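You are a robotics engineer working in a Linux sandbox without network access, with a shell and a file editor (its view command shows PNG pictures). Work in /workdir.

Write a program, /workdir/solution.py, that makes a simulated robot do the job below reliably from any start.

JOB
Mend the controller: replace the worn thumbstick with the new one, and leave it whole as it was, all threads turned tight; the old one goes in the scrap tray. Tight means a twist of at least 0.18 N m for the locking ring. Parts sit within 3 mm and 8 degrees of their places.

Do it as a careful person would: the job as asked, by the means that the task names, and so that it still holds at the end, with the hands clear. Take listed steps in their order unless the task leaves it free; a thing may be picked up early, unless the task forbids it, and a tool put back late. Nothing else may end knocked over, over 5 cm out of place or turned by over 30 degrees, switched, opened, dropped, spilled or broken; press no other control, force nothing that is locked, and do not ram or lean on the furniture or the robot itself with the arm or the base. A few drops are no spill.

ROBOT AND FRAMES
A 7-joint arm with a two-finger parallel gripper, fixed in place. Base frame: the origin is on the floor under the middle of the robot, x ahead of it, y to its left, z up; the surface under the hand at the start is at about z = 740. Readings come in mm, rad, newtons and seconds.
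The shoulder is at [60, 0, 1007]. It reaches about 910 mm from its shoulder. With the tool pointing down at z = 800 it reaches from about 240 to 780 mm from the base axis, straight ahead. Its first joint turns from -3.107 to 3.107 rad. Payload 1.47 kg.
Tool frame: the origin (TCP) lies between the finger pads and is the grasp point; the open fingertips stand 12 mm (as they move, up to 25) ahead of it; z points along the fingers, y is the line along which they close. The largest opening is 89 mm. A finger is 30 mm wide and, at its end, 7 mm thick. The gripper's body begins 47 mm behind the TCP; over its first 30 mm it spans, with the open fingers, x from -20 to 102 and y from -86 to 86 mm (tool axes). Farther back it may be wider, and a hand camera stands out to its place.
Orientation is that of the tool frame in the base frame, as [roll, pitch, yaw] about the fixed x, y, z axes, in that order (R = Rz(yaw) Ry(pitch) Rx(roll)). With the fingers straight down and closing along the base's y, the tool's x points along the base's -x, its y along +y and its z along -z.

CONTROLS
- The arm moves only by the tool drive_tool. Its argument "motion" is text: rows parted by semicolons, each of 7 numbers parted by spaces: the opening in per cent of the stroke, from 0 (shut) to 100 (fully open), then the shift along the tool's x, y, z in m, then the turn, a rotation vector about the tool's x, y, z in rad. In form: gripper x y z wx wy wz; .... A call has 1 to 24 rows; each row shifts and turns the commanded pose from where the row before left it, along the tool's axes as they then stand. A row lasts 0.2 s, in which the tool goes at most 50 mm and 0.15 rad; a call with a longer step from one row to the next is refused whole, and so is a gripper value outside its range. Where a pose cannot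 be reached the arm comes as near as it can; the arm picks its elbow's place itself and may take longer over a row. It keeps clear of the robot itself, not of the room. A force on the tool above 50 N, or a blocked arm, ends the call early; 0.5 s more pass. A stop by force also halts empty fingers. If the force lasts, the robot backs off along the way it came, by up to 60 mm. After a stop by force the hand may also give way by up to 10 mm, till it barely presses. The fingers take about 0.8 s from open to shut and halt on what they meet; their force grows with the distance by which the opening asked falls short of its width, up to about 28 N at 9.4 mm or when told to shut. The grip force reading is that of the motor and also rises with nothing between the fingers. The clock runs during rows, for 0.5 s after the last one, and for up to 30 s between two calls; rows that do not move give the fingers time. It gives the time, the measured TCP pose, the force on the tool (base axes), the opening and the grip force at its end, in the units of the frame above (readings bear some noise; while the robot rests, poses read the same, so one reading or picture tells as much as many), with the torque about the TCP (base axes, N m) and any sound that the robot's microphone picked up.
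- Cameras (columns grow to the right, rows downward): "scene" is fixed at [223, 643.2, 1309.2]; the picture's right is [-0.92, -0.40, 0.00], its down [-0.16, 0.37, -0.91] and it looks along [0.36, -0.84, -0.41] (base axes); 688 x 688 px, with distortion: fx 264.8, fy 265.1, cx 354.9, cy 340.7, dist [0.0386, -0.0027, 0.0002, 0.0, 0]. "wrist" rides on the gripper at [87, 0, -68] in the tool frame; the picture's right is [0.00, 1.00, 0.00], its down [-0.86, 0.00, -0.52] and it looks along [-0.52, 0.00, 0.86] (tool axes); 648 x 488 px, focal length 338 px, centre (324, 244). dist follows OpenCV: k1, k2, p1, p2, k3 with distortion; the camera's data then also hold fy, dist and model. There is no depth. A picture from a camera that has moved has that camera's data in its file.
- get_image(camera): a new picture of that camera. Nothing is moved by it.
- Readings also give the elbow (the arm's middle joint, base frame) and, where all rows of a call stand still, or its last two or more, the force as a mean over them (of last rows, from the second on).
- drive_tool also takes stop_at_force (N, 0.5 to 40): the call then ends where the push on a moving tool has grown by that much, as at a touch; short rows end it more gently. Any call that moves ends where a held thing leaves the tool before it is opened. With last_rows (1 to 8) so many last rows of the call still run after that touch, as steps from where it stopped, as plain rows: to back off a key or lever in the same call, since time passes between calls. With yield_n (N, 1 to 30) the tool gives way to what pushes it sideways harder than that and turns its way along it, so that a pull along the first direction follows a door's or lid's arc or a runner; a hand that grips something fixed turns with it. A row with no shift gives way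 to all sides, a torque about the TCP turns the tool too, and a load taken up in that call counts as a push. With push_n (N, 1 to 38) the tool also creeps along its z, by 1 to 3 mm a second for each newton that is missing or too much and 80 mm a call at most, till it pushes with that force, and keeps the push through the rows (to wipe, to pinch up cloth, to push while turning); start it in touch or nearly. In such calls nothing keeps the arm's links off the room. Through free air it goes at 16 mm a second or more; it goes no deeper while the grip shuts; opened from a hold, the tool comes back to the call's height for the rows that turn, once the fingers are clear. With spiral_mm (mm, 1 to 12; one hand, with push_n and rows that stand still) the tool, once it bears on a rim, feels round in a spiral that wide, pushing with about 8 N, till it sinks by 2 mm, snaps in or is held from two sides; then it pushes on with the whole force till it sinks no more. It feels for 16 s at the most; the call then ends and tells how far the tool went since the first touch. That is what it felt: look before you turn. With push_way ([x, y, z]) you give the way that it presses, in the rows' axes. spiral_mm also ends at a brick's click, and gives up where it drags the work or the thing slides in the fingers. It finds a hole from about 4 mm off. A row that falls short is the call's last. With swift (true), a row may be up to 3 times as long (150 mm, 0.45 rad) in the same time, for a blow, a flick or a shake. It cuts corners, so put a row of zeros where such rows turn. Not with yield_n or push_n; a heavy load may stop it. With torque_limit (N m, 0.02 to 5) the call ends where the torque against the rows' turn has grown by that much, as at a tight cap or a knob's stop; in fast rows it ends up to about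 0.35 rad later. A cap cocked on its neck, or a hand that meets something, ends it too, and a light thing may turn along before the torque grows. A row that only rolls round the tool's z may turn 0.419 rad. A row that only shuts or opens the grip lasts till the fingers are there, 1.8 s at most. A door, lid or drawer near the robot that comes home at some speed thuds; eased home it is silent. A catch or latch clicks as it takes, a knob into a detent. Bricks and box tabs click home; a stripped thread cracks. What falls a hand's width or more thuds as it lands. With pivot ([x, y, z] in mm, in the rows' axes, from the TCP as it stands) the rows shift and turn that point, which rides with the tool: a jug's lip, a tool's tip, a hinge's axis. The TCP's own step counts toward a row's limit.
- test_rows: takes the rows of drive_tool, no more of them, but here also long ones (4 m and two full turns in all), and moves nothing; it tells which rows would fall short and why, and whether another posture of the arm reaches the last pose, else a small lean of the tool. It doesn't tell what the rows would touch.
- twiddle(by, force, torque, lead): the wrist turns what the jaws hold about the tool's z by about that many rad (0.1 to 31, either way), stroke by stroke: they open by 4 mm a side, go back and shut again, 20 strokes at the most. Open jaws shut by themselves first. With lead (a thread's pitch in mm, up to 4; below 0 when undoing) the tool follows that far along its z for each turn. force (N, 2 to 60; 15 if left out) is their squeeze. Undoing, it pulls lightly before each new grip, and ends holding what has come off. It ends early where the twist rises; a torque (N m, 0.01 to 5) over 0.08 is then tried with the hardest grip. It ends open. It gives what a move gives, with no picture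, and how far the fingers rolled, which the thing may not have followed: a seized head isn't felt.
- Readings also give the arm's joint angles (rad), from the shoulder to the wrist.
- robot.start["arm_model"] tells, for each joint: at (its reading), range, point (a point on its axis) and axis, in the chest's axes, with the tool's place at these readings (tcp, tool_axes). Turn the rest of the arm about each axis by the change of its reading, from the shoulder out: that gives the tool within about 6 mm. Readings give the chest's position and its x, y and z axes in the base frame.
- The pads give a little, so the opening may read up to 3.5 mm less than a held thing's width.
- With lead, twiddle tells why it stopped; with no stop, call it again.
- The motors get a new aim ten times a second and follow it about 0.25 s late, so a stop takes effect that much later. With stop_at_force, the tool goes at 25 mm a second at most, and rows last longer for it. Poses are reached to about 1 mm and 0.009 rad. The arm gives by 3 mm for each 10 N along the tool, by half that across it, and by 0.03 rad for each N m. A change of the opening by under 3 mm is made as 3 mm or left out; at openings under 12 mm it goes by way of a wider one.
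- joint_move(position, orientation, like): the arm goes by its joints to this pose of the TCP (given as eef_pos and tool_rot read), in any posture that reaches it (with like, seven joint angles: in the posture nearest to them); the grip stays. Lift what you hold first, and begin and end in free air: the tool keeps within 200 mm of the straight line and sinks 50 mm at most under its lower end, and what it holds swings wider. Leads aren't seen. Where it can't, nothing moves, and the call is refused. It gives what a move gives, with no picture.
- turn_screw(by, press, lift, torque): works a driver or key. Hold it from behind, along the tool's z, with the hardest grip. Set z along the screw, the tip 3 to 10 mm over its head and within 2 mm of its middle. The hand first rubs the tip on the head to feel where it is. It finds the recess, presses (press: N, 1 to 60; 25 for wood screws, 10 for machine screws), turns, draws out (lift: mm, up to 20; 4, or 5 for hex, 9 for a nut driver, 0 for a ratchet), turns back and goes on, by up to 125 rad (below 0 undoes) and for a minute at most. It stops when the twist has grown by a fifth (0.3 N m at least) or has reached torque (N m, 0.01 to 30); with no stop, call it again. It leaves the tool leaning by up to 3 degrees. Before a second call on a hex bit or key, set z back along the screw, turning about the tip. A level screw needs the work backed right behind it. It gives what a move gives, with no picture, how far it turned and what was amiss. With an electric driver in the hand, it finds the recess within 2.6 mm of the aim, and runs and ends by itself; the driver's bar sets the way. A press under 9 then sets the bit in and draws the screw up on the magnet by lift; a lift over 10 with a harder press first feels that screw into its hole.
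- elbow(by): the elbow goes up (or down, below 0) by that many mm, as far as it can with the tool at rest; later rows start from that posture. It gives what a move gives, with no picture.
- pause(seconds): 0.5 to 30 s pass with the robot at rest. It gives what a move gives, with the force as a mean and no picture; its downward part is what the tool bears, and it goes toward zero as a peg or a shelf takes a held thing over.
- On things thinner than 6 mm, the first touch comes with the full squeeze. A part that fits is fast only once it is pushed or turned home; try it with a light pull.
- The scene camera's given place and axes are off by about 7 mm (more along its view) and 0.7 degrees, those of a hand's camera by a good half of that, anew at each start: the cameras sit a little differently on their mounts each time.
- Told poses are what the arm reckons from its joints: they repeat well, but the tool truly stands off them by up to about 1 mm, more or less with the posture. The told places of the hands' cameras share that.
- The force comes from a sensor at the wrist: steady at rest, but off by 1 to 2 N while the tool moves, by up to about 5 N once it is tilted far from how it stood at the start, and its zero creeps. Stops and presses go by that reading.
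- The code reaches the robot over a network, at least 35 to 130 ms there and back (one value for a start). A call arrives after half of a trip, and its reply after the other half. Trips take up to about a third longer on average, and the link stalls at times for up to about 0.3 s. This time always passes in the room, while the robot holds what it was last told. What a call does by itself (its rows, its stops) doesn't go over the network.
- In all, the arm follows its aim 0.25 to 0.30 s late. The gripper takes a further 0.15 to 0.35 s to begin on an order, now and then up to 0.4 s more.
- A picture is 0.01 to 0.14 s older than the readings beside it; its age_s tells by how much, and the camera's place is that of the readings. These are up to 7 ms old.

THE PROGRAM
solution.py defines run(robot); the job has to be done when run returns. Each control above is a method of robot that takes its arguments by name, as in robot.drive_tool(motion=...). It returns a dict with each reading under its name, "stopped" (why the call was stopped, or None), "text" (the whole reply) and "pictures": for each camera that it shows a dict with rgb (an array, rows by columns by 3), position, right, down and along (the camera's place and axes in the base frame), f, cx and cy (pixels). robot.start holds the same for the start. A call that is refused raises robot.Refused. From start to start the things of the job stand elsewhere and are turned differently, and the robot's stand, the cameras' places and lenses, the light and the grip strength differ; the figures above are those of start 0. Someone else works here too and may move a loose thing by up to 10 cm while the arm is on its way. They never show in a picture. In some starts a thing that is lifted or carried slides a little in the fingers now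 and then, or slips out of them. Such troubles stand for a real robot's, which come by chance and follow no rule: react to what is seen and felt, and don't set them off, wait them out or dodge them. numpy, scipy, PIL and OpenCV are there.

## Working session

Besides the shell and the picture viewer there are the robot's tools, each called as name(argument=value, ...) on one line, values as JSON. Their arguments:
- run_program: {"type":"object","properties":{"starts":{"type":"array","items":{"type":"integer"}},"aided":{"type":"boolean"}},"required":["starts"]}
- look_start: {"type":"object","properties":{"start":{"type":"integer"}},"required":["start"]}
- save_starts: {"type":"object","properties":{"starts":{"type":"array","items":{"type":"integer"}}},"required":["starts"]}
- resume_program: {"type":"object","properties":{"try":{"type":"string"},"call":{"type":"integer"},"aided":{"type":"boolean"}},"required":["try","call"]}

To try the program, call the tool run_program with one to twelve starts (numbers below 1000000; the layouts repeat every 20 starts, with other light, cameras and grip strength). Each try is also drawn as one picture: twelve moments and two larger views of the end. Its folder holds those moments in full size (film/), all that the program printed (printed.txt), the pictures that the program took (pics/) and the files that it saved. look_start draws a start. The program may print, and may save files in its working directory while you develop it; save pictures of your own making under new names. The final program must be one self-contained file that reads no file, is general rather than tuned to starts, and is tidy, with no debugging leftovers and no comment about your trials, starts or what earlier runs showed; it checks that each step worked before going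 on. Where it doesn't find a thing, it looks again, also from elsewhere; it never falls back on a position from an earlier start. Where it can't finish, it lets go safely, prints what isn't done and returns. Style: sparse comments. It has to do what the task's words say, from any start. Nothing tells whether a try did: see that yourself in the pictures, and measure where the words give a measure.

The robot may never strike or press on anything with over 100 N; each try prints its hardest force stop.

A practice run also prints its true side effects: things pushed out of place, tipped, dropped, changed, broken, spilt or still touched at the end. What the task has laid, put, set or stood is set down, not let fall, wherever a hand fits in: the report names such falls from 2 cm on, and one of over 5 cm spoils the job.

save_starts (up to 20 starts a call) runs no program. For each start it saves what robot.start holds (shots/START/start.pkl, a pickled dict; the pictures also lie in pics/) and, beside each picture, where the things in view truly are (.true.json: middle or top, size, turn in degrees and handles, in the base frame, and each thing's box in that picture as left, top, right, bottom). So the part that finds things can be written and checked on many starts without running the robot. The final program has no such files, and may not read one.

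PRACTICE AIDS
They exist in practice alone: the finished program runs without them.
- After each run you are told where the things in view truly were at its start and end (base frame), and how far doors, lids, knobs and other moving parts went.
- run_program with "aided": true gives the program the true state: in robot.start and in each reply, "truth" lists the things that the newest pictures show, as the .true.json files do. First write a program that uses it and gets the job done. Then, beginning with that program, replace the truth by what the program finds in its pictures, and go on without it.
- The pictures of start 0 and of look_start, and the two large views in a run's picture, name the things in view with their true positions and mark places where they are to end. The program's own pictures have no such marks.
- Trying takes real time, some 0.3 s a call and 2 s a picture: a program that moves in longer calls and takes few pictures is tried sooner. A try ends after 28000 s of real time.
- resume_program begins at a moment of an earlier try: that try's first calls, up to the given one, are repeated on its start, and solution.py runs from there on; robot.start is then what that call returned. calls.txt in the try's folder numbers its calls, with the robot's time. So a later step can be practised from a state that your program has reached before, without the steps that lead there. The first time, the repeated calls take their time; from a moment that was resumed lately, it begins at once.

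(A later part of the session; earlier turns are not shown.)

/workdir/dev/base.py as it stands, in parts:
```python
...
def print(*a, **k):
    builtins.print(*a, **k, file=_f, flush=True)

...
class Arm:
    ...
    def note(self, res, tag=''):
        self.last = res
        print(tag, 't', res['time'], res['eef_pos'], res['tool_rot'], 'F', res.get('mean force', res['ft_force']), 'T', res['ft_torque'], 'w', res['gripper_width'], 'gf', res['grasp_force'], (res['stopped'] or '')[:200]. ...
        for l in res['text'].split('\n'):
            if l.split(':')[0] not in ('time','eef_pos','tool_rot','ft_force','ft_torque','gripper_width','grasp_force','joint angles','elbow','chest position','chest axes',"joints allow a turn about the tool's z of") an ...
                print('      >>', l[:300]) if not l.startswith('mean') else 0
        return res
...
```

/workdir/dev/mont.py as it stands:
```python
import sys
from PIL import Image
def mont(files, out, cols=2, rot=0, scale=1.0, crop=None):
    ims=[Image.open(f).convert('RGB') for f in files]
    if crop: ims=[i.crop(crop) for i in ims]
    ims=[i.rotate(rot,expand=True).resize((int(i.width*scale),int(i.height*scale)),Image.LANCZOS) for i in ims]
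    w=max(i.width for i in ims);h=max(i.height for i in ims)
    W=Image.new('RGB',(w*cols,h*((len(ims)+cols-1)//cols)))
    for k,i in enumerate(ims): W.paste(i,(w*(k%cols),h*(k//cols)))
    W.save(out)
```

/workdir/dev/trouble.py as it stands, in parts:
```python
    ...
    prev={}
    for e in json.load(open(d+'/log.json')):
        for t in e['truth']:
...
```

View /workdir/tmp/a.png

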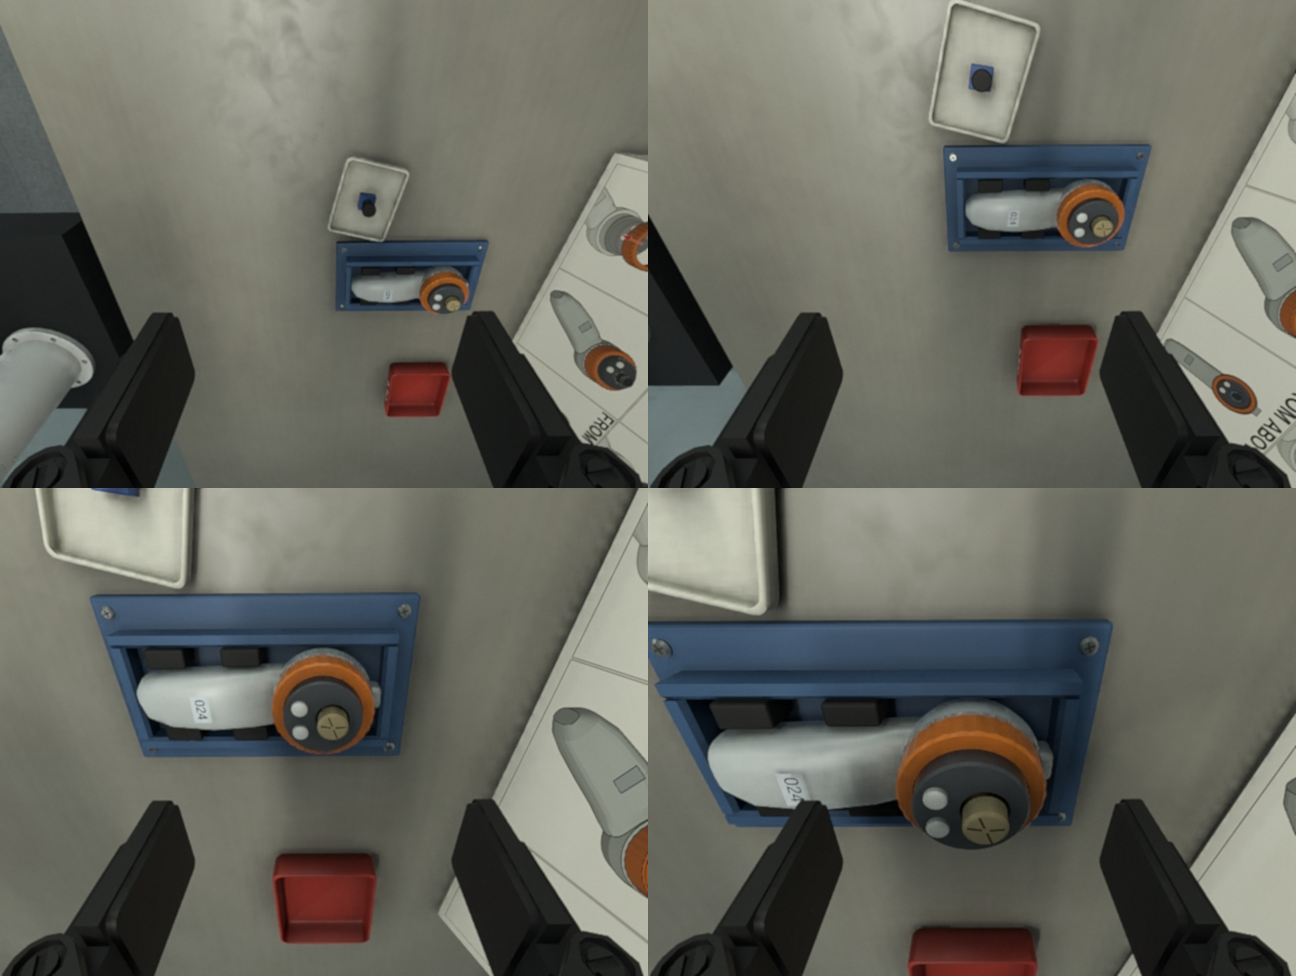

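View /workdir/tmp/b.png

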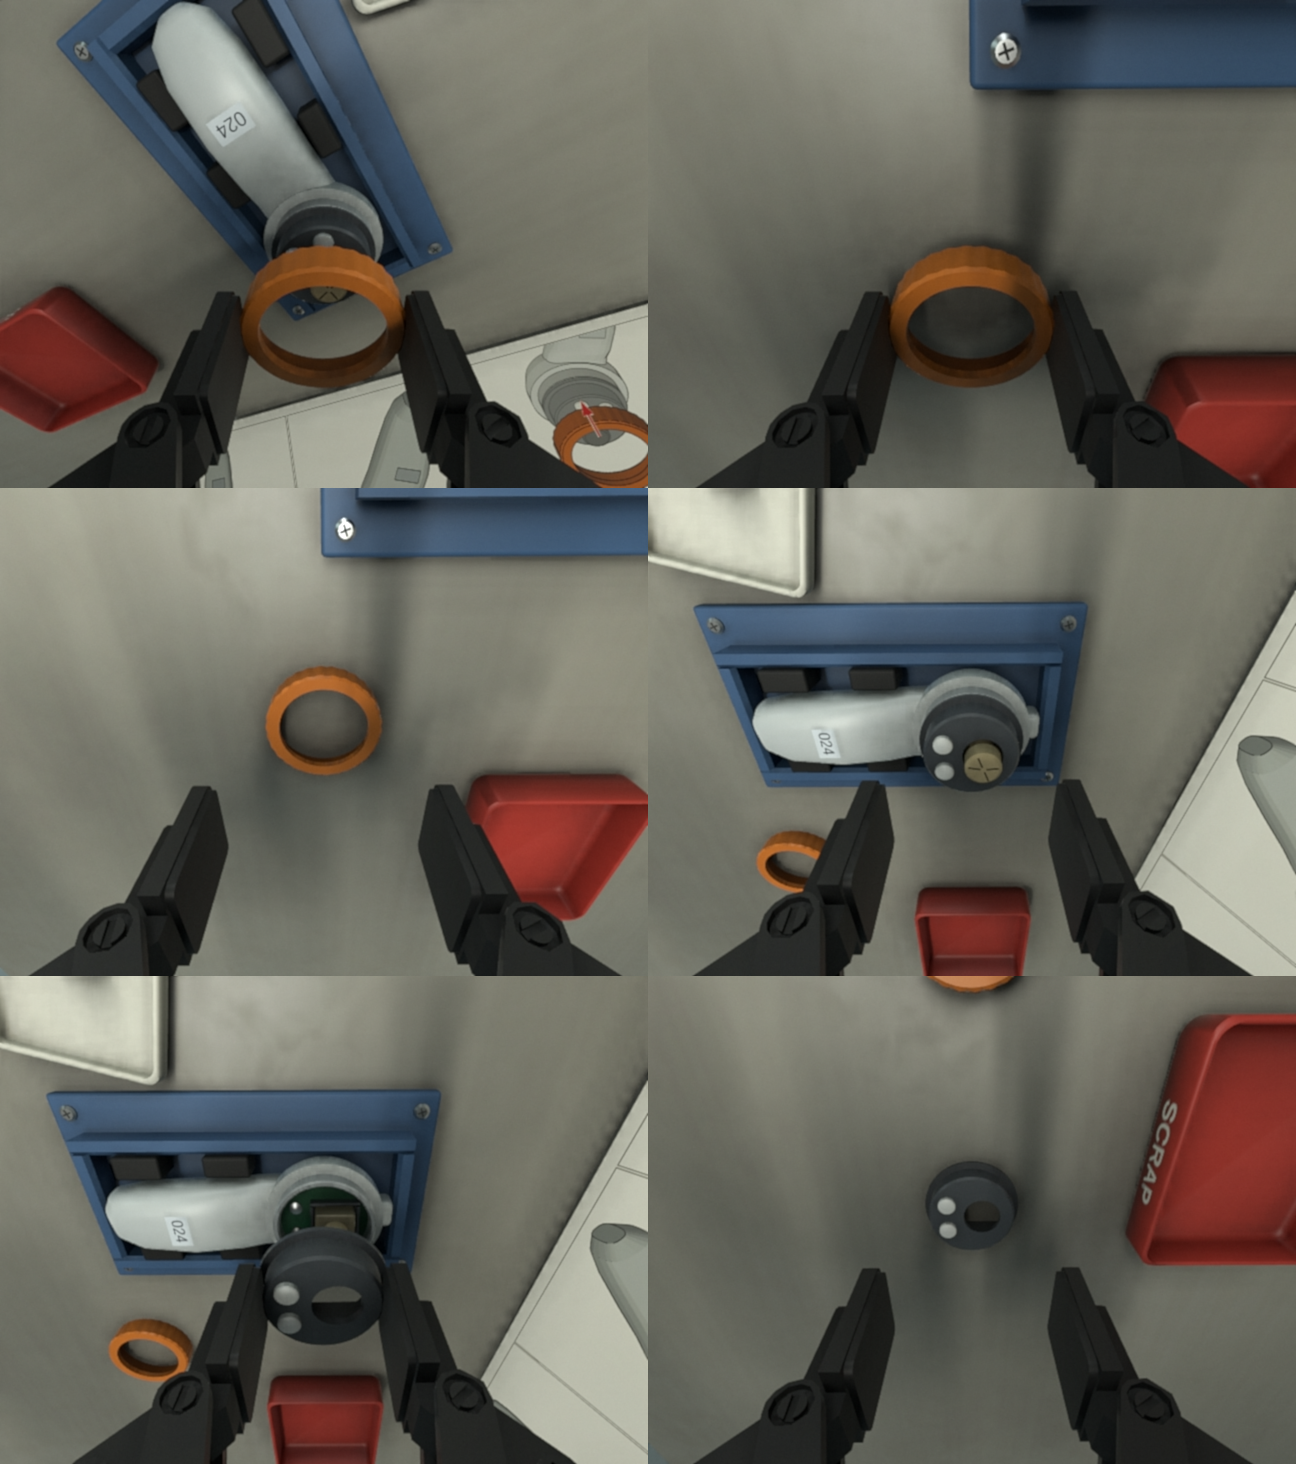

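View /workdir/tmp/c.png

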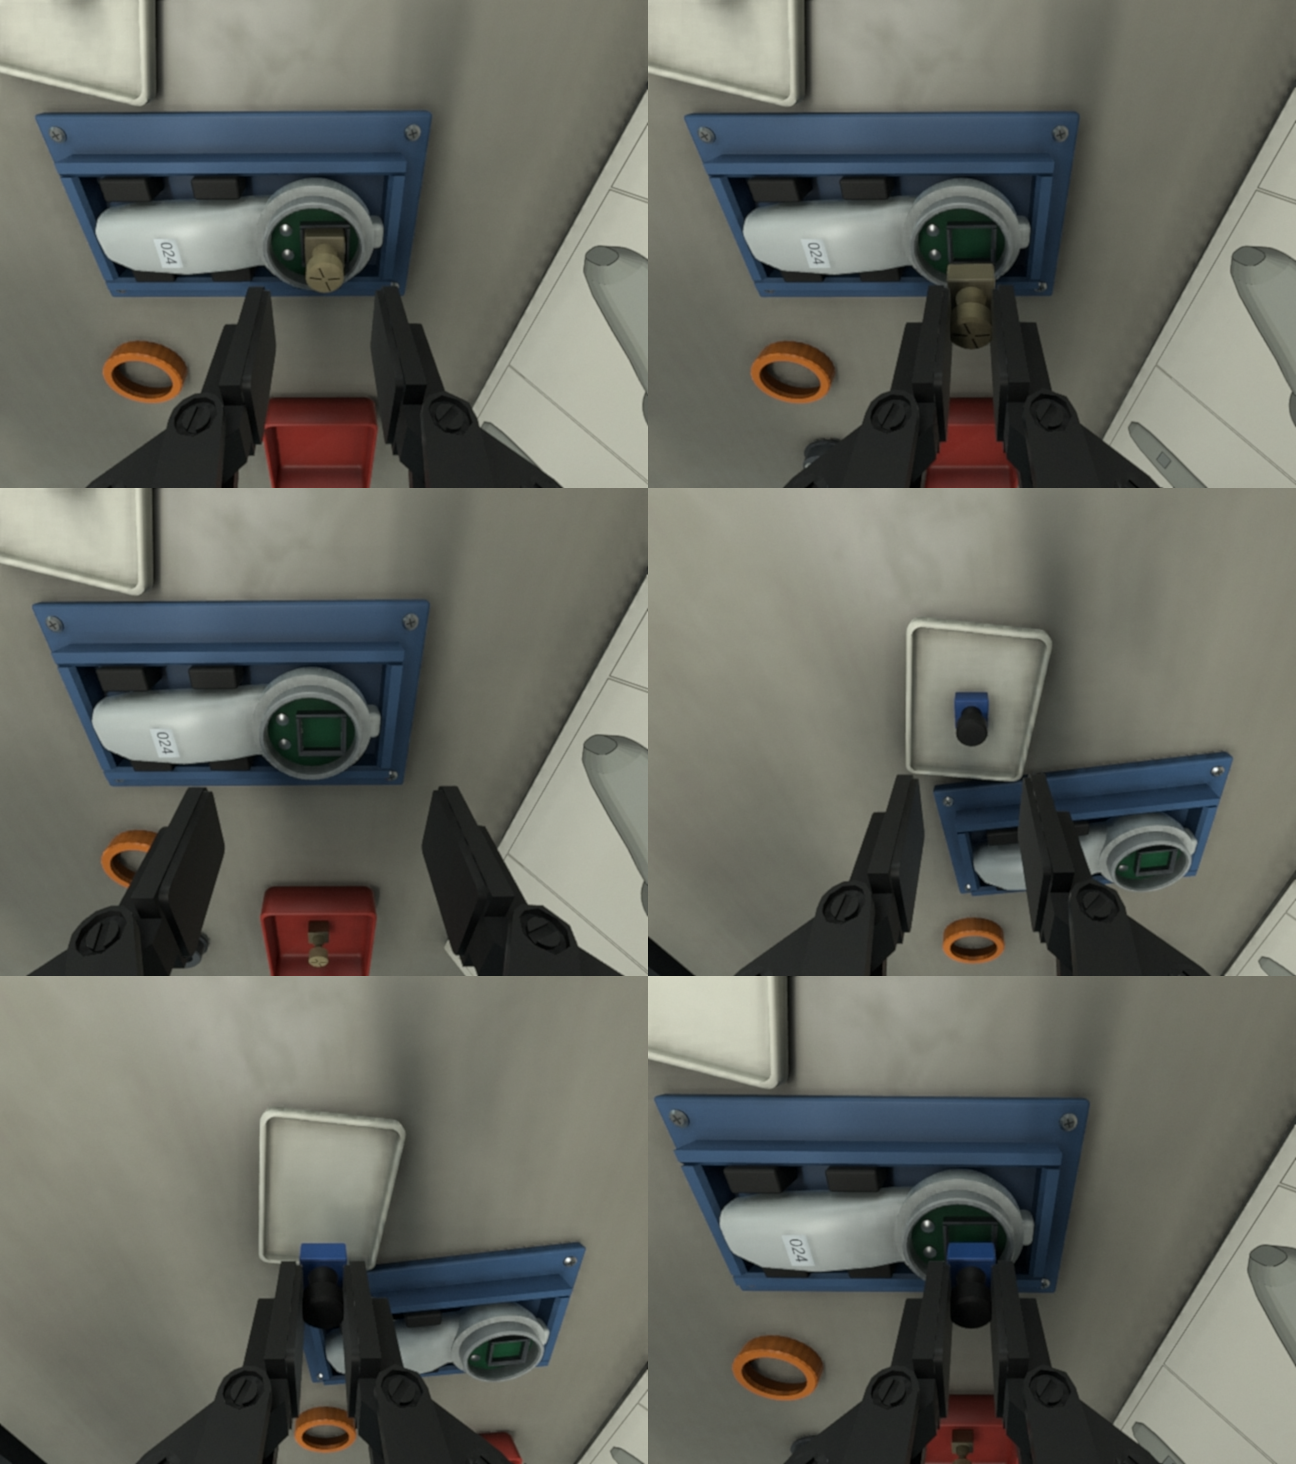

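```bash
cd /workdir; python3 -c "
import sys,glob;sys.path.insert(0,'dev')
from mont import mont
f=sorted(glob.glob('runs/016_start20/pics/*wrist.png'))[1:]
mont([f[i] for i in (5,8,13,16)],'tmp/a.png',2,scale=3,crop=(220,195,440,405))
mont([f[i] for i in (21,24,29,34)],'tmp/b.png',2,scale=3,crop=(220,195,440,405))
"
```

```text
(no output)
```

View /workdir/tmp/a.png

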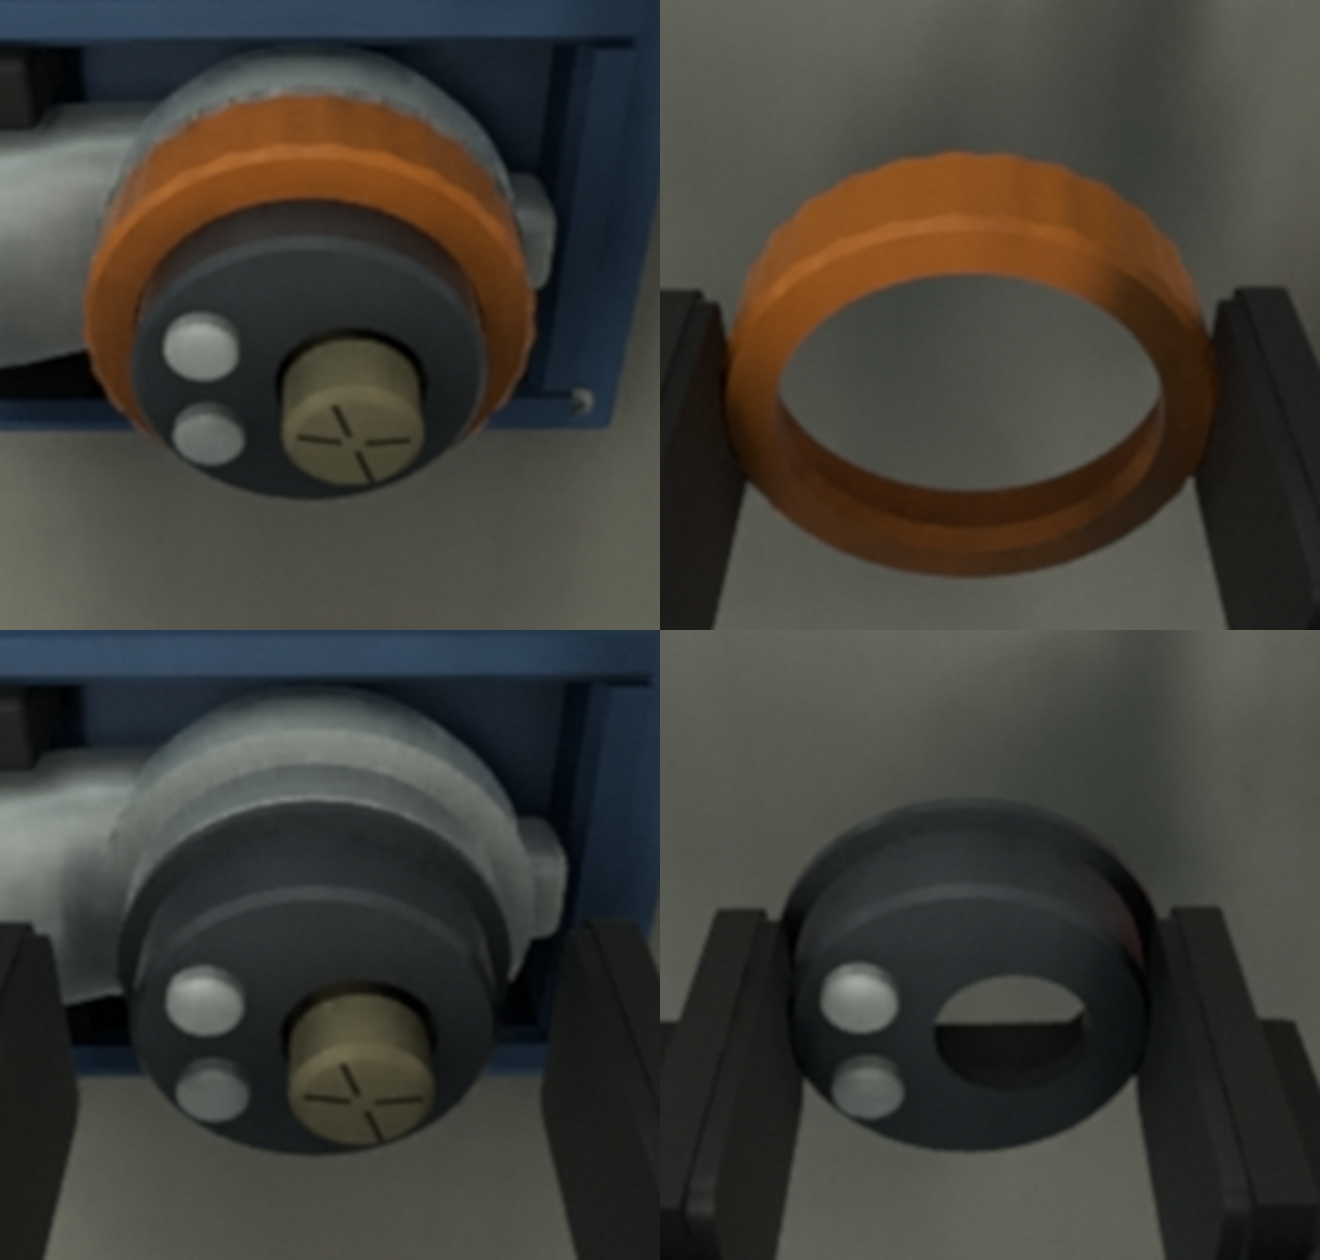

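View /workdir/tmp/b.png

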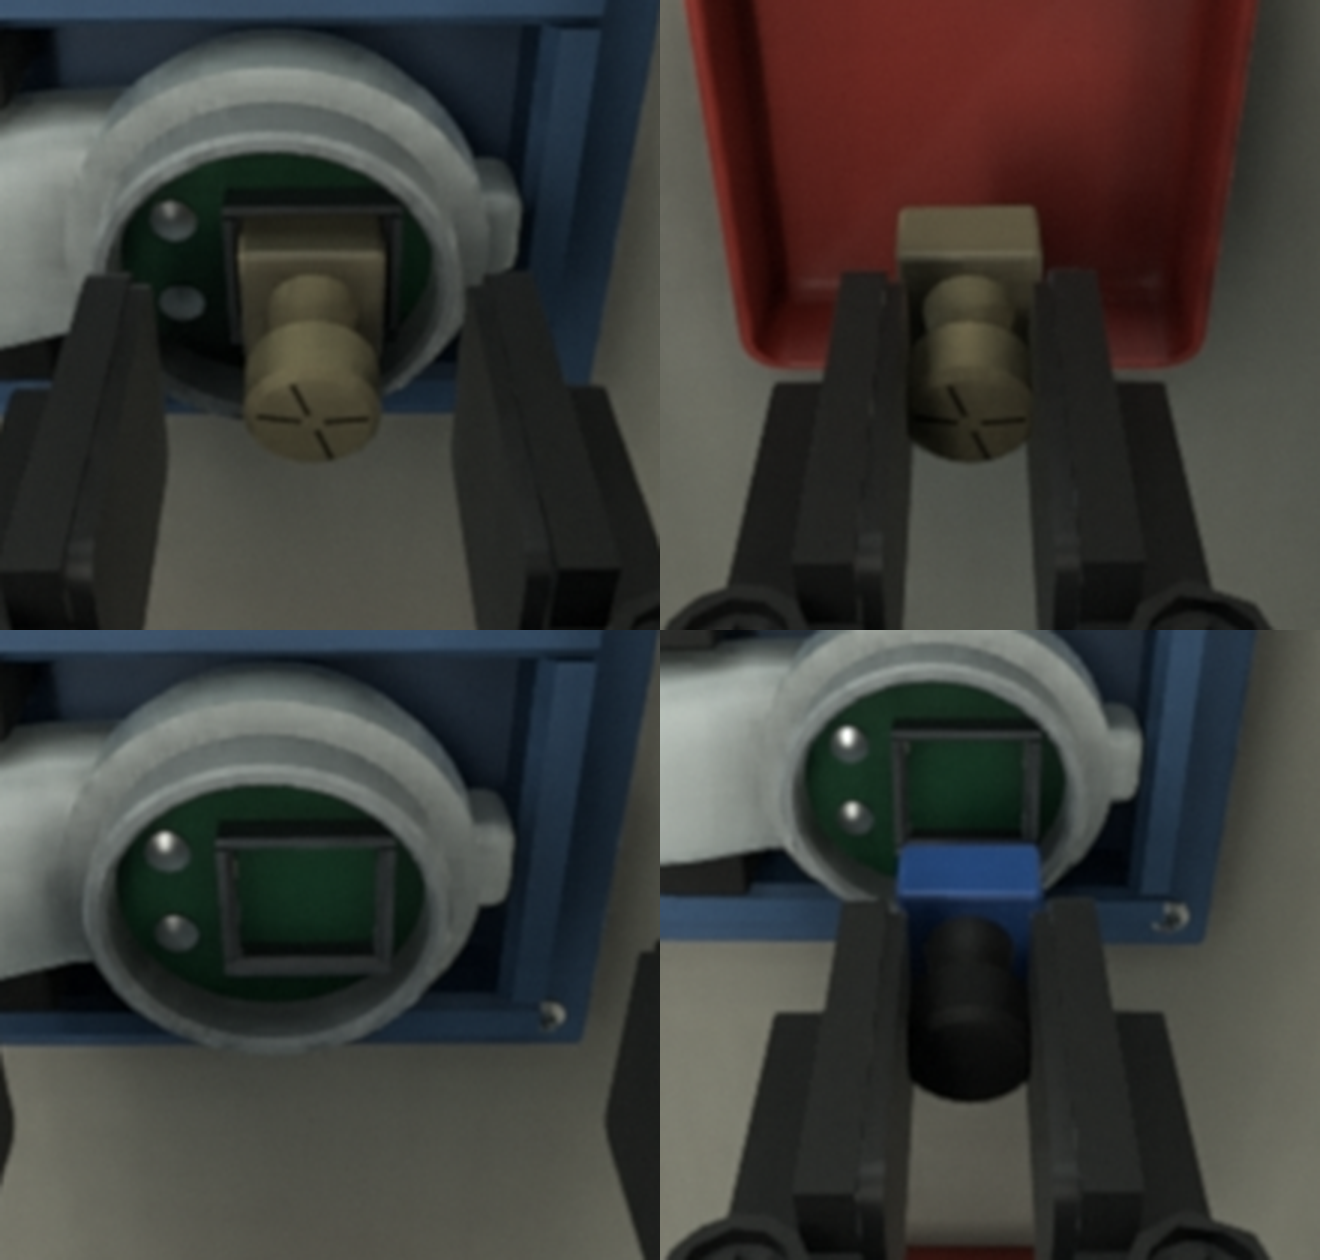

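```bash
cd /workdir; python3 -c "
import sys,glob;sys.path.insert(0,'dev')
from mont import mont
ds=sorted(glob.glob('runs/01[456]_start*'))
print([d.split('start')[1] for d in ds])
mont([sorted(glob.glob(d+'/pics/*wrist.png'))[1] for d in ds],'tmp/a.png',5,scale=0.5)
"
```

```text
['3', '10', '11', '13', '14', '15', '16', '18', '2', '5', '6', '8', '9', '20', '22', '23', '25', '26', '28', '29', '30', '33', '34', '35', '49']
```

View /workdir/tmp/a.png

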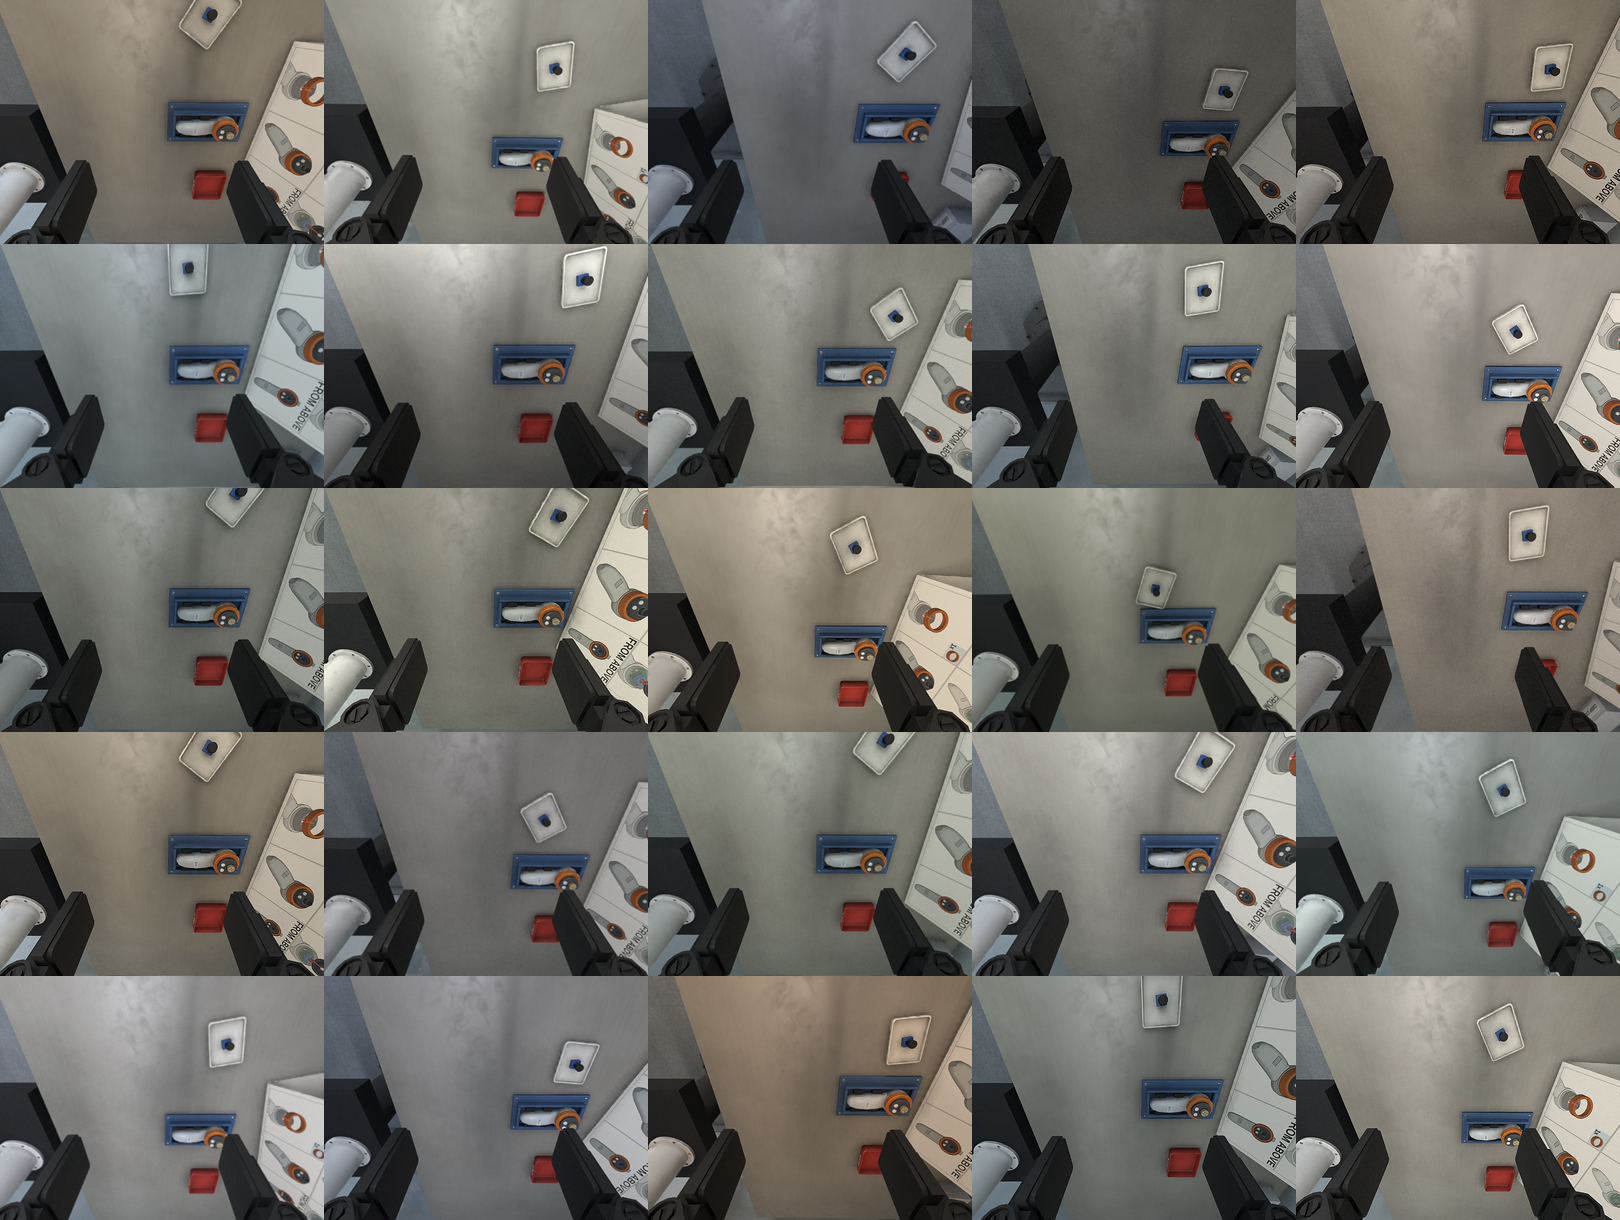

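```bash
cd /workdir; mkdir -p src; cat > src/vision.py <<'EOF'
import cv2
import numpy as np
from scipy.spatial.transform import Rotation

# Lengths are in mm, poses are 4 x 4 matrices.

# ---------------------------------------------------------------- shapes

OPEN, HIDDEN, ORANGE, DARK, WHITE, TAN, BLUE, BLACK, SHELL, GREEN, FRAME = range(11)
COLOUR = np.array([
    [1.0, 1.0, 1.0], [0.0, 0.0, 0.0], [1.45, 0.75, 0.27], [0.46, 0.48, 0.52],
    [1.45, 1.45, 1.45], [1.1, 1.0, 0.75], [0.27, 0.52, 1.3], [0.2, 0.2, 0.2],
    [1.25, 1.25, 1.25], [0.2, 0.48, 0.32], [0.42, 0.42, 0.42]])

# A shape is a list of prisms: (material, bottom, top, outline, hole or None).
# An outline is a circle (x, y, radius) or a rectangle (x, y, half x, half y).
RING = [(ORANGE, 0, 8.5, (0, 0, 28.3), (0, 0, 25.0)),
        (ORANGE, 8.5, 11.6, (0, 0, 28.3), (0, 0, 22.0)),
        (ORANGE, 11.6, 12.5, (0, 0, 27.5), (0, 0, 22.0))]
PLATE = [(DARK, 0, 4, (0, 0, 20.5), (5, 0, 9.3)),
         (DARK, 4, 5.5, (0, 0, 24.5), (5, 0, 9.3)),
         (DARK, 5.5, 15.5, (0, 0, 21.3), (5, 0, 9.3)),
         (HIDDEN, 0, 14, (5, 0, 9.4), None),
         (WHITE, 15.5, 17.5, (-11.5, 7.5, 4.3), None),
         (WHITE, 15.5, 17.5, (-11.5, -7.5, 4.3), None)]
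NECK = [(HIDDEN, -20, 0, (0, 0, 30), None),
        (SHELL, 0, 0.1, (0, 0, 28), (0, 0, 21.3)),
        (SHELL, 0, 9, (0, 0, 24.3), (0, 0, 21.3)),
        (GREEN, 0, 0.1, (0, 0, 21.3), None),
        (FRAME, 0, 4, (5, 0, 11.5, 11.5), (5, 0, 9.4, 9.4)),
        (HIDDEN, 0, 2, (-13, 7.5, 3.5), None),
        (HIDDEN, 0, 2, (-13, -7.5, 3.5), None)]


def stick_shape(base, cap):
    return [(base, 0, 11, (0, 0, 9, 9), None),
            (cap, 11, 21, (0, 0, 5.2), None),
            (cap, 21, 29.5, (0, 0, 8), None)]


NEW, WORN = stick_shape(BLUE, BLACK), stick_shape(TAN, TAN)


def shifted(shape, x=0.0, z=0.0):
    def move(outline):
        return outline and (outline[0] + x, *outline[1:])
    return [(m, lo + z, hi + z, move(outer), move(hole)) for m, lo, hi, outer, hole in shape]


def tip_ahead(width):
    return float(np.interp(width, [0, 16, 27, 43, 49, 57, 65, 76, 89],
                           [24.2, 25.1, 25.2, 23.8, 23, 21.6, 20, 16.8, 12.2]))


def finger_shape(width):
    tip = tip_ahead(width)
    return [prism for side in (-1, 1) for prism in (
        (HIDDEN, tip - 38, tip + 0.7, (0, side * (width / 2 + 4), 12, 4.3), None),
        (HIDDEN, -60, tip - 19, (0, side * (width / 2 + 20), 16, 14), None))]


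# ---------------------------------------------------------------- poses

def pose(position=(0, 0, 0), turn=(0, 0, 0)):
    T = np.eye(4)
    T[:3, :3] = Rotation.from_rotvec(turn).as_matrix()
    T[:3, 3] = position
    return T


def apply(T, points):
    return points @ T[:3, :3].T + T[:3, 3]


def moved(T, shift):
    T = T.copy()
    T[:3, 3] += shift
    return T


def yaw_of(T):
    return np.arctan2(T[1, 0], T[0, 0])


def tilt_of(T):
    return np.degrees(np.arccos(np.clip(T[2, 2], -1, 1)))


inv = np.linalg.inv


# ---------------------------------------------------------------- edge fitting

class View:
    """A wrist picture, scaled so that the table is neutral grey of value 1."""

    def __init__(self, picture, tool, width, grey, mount):
        self.image = cv2.GaussianBlur(picture['rgb'].astype(np.float32), (0, 0), 0.7) / grey
        self.told = np.eye(4)
        self.told[:3] = np.transpose([picture[k] for k in ('right', 'down', 'along', 'position')])
        self.camera = self.told @ mount
        self.f, self.centre = picture['f'], np.array([picture['cx'], picture['cy']]) - 0.5
        self.tool = tool
        self.screens = [(finger_shape(width), tool)]

    def project(self, points, camera=None):
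        q = apply(inv(self.camera if camera is None else camera), points)
        return self.centre + self.f * q[..., :2] / q[..., 2:]

    def rays(self, pixels):
        q = (np.asarray(pixels, float) - self.centre) / self.f
        return np.concatenate([q, np.ones_like(q[..., :1])], -1) @ self.camera[:3, :3].T

    def on_level(self, pixels, z):
        d, eye = self.rays(pixels), self.camera[:3, 3]
        return eye + d * (z - eye[2]) / d[..., 2:]

    def sample(self, pixels):
        return cv2.remap(self.image, pixels.astype(np.float32), None, cv2.INTER_LINEAR,
                         borderMode=cv2.BORDER_REPLICATE)


def slab(origin, d, low, high):
    d = np.where(abs(d) < 1e-9, 1e-9, d)
    a, b = (low - origin) / d, (high - origin) / d
    return np.minimum(a, b), np.maximum(a, b)


def crossing(eye, d, outline):
    """Where rays enter and leave an endless prism."""
    x, y = eye[0] - outline[0], eye[1] - outline[1]
    if len(outline) == 4:
        a = slab(x, d[:, 0], -outline[2], outline[2])
        b = slab(y, d[:, 1], -outline[3], outline[3])
        return np.maximum(a[0], b[0]), np.minimum(a[1], b[1])
    a = d[:, 0] ** 2 + d[:, 1] ** 2 + 1e-12
    mid = -(x * d[:, 0] + y * d[:, 1]) / a
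    gap = mid ** 2 - (x * x + y * y - outline[2] ** 2) / a
    half = np.sign(gap) * np.sqrt(abs(gap))
    return mid - half, mid + half


def materials(view, scene, pixels):
    """The material that each pixel should show."""
    rays = view.rays(pixels)
    depth, label = np.full(len(rays), np.inf), np.full(len(rays), OPEN)
    for shape, T in scene:
        eye, d = apply(inv(T), view.camera[:3, 3]), rays @ T[:3, :3]
        for material, low, high, outline, hole in shape:
            a, b = slab(eye[2], d[:, 2], low, high), crossing(eye, d, outline)
            enter, leave = np.maximum(a[0], b[0]), np.minimum(a[1], b[1])
            if hole:
                c = crossing(eye, d, hole)
                enter = np.where((c[0] < enter) & (enter < c[1]), c[1], enter)
            hit = (enter < leave) & (enter < depth) & (enter > 0)
            depth[hit], label[hit] = enter[hit], material
    return label


def wire(shape, eye, spacing):
    """Points and tangents along all lines of a shape that may show as edges."""
    points, tangents = [], []

    def line(a, b):
        a, b = np.array(a, float), np.array(b, float)
        n = int(np.linalg.norm(b - a) / spacing)
        points.append(a + (b - a) * (np.arange(n)[:, None] + 0.5) / max(n, 1))
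        tangents.append(np.tile((b - a) / np.linalg.norm(b - a), (n, 1)))

    for material, low, high, *outlines in shape:
        for x, y, *size in filter(None, outlines if material != HIDDEN else ()):
            if len(size) == 2:
                posts = [(x + i * size[0], y + j * size[1]) for i, j in ((1, 1), (-1, 1), (-1, -1), (1, -1))]
                for z in (low, high):
                    for k in range(4):
                        line((*posts[k - 1], z), (*posts[k], z))
            else:
                a = np.linspace(0, 2 * np.pi, int(2 * np.pi * size[0] / spacing), endpoint=False)
                for z in (low, high):
                    points.append(np.c_[x + size[0] * np.cos(a), y + size[0] * np.sin(a), 0 * a + z])
                    tangents.append(np.c_[-np.sin(a), np.cos(a), 0 * a])
                facing = np.arctan2(eye[1] - y, eye[0] - x)
                aside = np.arccos(min(1, size[0] / (np.hypot(eye[0] - x, eye[1] - y) + 1e-9)))
                posts = [(x + size[0] * np.cos(facing + s), y + size[0] * np.sin(facing + s))
                         for s in (-aside, aside)]
            for post in posts:
                line((*post, low), (*post, high))
    return np.vstack(points), np.vstack(tangents)


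def edges(shape, T, view, spacing=1.0):
    """Visible borders between materials: points, picture normals and colour weights."""
    points, tangents = wire(shape, apply(inv(T), view.camera[:3, 3]), spacing)
    pixels = view.project(apply(T, points))
    along = view.project(apply(T, points + 0.1 * tangents)) - pixels
    normals = along[:, ::-1] * [1, -1] / (np.linalg.norm(along, axis=1)[:, None] + 1e-9)
    probes = np.vstack([pixels + s * normals for s in (-2, -0.03, 0.03, 2)])
    far_a, a, b, far_b = materials(view, [(shape, T)] + view.screens, probes).reshape(4, -1)
    size = np.array(view.image.shape[1::-1])
    keep = ((a != b) & (a == far_a) & (b == far_b) & (a != HIDDEN) & (b != HIDDEN)
            & (pixels > 4).all(1) & (pixels < size - 5).all(1))
    step = COLOUR[b[keep]] - COLOUR[a[keep]]
    weights = step - 0.85 * step.mean(1, keepdims=True)
    weights /= (weights * step).sum(1, keepdims=True)
    return points[keep], normals[keep], weights


def contrast(view, pixels, normals, weights, half):
    """The colour step across each edge, as a share of the expected step."""
    step = view.sample(pixels + half * normals) - view.sample(pixels - half * normals)
    return (step * weights).sum(-1)


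def search(shape, T, view, shifts):
    """The best of the given shifts of a pose, with its score from 0 to 1."""
    points, normals, weights = edges(shape, T, view, 2.0)
    if len(points) < 8:
        return 0.0, T
    pixels = view.project(apply(T, points) + shifts[:, None])
    scores = np.clip(contrast(view, pixels, normals, weights, 2.0) / 0.6, -0.3, 1).mean(1)
    return scores.max(), moved(T, shifts[scores.argmax()])


def match(shape, T, view, reach):
    """Pairs edge points with the edges near them; also gives how many were looked for."""
    points, normals, weights = edges(shape, T, view)
    if not len(points):
        return points, normals, normals, 0
    pixels = view.project(apply(T, points))
    steps = np.arange(-reach - 0.5, reach + 0.6, 0.5)
    c = contrast(view, pixels + steps[:, None, None] * normals, normals, weights, 1.0)
    peaks = (c[1:-1] >= c[:-2]) & (c[1:-1] > c[2:]) & (c[1:-1] > 0.1)
    rank = peaks * np.minimum(c[1:-1], 0.5) / (1 + (steps[1:-1, None] / reach) ** 2)
    k, i = rank.argmax(0) + 1, np.arange(len(points))
    left, mid, right = c[k - 1, i], c[k, i], c[k + 1, i]
    offset = steps[k] + 0.25 * (right - left) / np.maximum(2 * mid - left - right, 1e-6)
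    found = peaks.any(0)
    return points[found], normals[found], (pixels + offset[:, None] * normals)[found], len(points)


def solve(residual, x, spread, scale):
    """Robust least squares, with a prior of the given spread about zero."""
    for _ in range(4):
        r = residual(x * spread)
        J = np.transpose([(residual((x + 1e-3 * e) * spread) - r) / 1e-3 for e in np.eye(len(x))])
        JW = J.T / (1 + (r / scale) ** 2) ** 2
        x = x - np.linalg.solve(JW @ J + np.eye(len(x)), JW @ r + x)
    return x


def fit(shape, guess, views, spread, calibrate=False):
    """Refines a pose; gives it, the share of the edges that agree and the camera's correction."""
    spread = np.r_[spread, [5, 5, 5, 0.01, 0.01, 0.01] if calibrate else []]
    x, cameras = np.zeros(len(spread)), [view.camera for view in views]

    def unpack(v):
        return guess @ pose(v[:3], v[3:6]), pose(v[6:9], v[9:]) if calibrate else np.eye(4)

    def residual(v):
        T, fix = unpack(v)
        return np.concatenate([((view.project(apply(T, points), camera @ fix) - seen) * normals).sum(1)
                               for view, camera, (points, normals, seen, _) in zip(views, cameras, pairs)])

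    for reach in (12, 8) * calibrate + (5, 3, 2, 2):
        pairs = [match(shape, unpack(x * spread)[0], view, reach) for view in views]
        x = solve(residual, x, spread, reach / 2)
        T, fix = unpack(x * spread)
        for view, camera in zip(views, cameras):
            view.camera = camera @ fix
    return T, np.sum(abs(residual(x * spread)) < 1) / max(20, sum(p[3] for p in pairs)), fix
EOF
cat > dev/data.py <<'EOF'
import sys,glob,json,numpy as np,cv2
sys.path.insert(0,'/workdir/src')
from vision import *
import vision as V
np.set_printoptions(precision=2,suppress=True,linewidth=160)
RUNS=sorted(glob.glob('/workdir/runs/01[456]_start*'))
def loadpic(f):
    p=json.load(open(f[:-4]+'.json')); p['rgb']=cv2.imread(f)[:,:,::-1]; return p
class Run:
    def __init__(s,d):
        s.d=d; s.name=d.split('start')[1]
        s.files=sorted(glob.glob(d+'/pics/*wrist.png'))[1:]
        s.log=json.load(open(d+'/log.json'))
        s.grey=np.median(loadpic(s.files[0])['rgb'][:300].reshape(-1,3),0).astype(np.float32)
        s.mount=np.eye(4)
    def view(s,i):
        e=s.log[i]; T=np.eye(4); T[:3,:3]=Rotation.from_euler('xyz',e['rot']).as_matrix(); T[:3,3]=e['eef']
        return View(loadpic(s.files[i]),T,e['w'],s.grey,s.mount)
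    def truth(s,i,name):
        for j in range(i,-1,-1):
            for t in s.log[j]['truth']:
                if t['name']==name and 'centre' in t:
                    return pose(np.array(t['centre'])-[0,0,t['size'][2]/2],[0,0,np.radians(t['yaw']+90)]),t
def draw(shape,T,view,size=220,scale=3,centre=None):
    pts,n,w=edges(shape,T,view); px=view.project(apply(T,pts))
    c=(view.project(T[:3,3]+T[:3,2]*10) if centre is None else centre).astype(int)-size//2
    M=np.array([[scale,0,-scale*c[0]+(scale-1)/2],[0,scale,-scale*c[1]+(scale-1)/2]],float)
    im=cv2.warpAffine(np.clip(view.image*130,0,255).astype(np.uint8),M,(size*scale,size*scale),flags=cv2.INTER_CUBIC)[:,:,::-1].copy()
    for p in px: cv2.circle(im,tuple(np.round(M@[*p,1]).astype(int).tolist()),1,(0,255,255),-1)
    return im
def sheet(ims,out,cols):
    ims=list(ims)
    while len(ims)%cols: ims.append(ims[0]*0)
    cv2.imwrite(out,np.vstack([np.hstack(ims[i:i+cols]) for i in range(0,len(ims),cols)]))
EOF
cat > dev/t1.py <<'EOF'
from data import *
import time
r=Run(RUNS[13]); 
WHOLE=RING+shifted(PLATE,z=4.5)+shifted(WORN,5,-0.5)
T,_=r.truth(2,'locking ring')
vs=[r.view(i) for i in (2,3,4,5)]
t=time.time()
T2,q,fix=fit(WHOLE,T,vs,[3,3,.01,.001,.001,.05],True); print(time.time()-t)
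print(T2[:3,3],q,fix[:3,3],np.degrees(Rotation.from_matrix(fix[:3,:3]).as_rotvec()))
r.mount=fix
ims=[draw(WHOLE,T2,v) for v in vs[1::2]]
for i,sh,n in ((8,RING,'locking ring'),(16,PLATE,'face plate'),(34,NEW,'new thumbstick'),(29,NECK,None)):
    v=r.view(i); G=r.truth(i,n)[0] if n else moved(T,[0,0,-.5])
    T3,q,_=fit(sh,G,[v],[3,3,3,.02,.02,.05]); print(n,T3[:3,3]-G[:3,3],tilt_of(T3),q)
    ims.append(draw(sh,T3,v))
sheet(ims,'/workdir/tmp/a.png',3)
EOF
cd dev; python3 t1.py
```

```text
0.2627899646759033
[625.53 150.02 770.5 ] 0.806875 [ 0.87 -0.97 -0.41] [-0.39 -0.12  0.22]
locking ring [ 0.15 -0.08  1.01] 0.7189505998521565 0.7564575645756457
face plate [-0.09 -0.04  0.4 ] 0.4908857870969863 0.5847953216374269
new thumbstick [ 0.56 -0.93 -0.81] 1.4907288324957981 0.8089887640449438
None [-0.12  1.67  2.25] 1.1534955660448796 0.569364161849711
```

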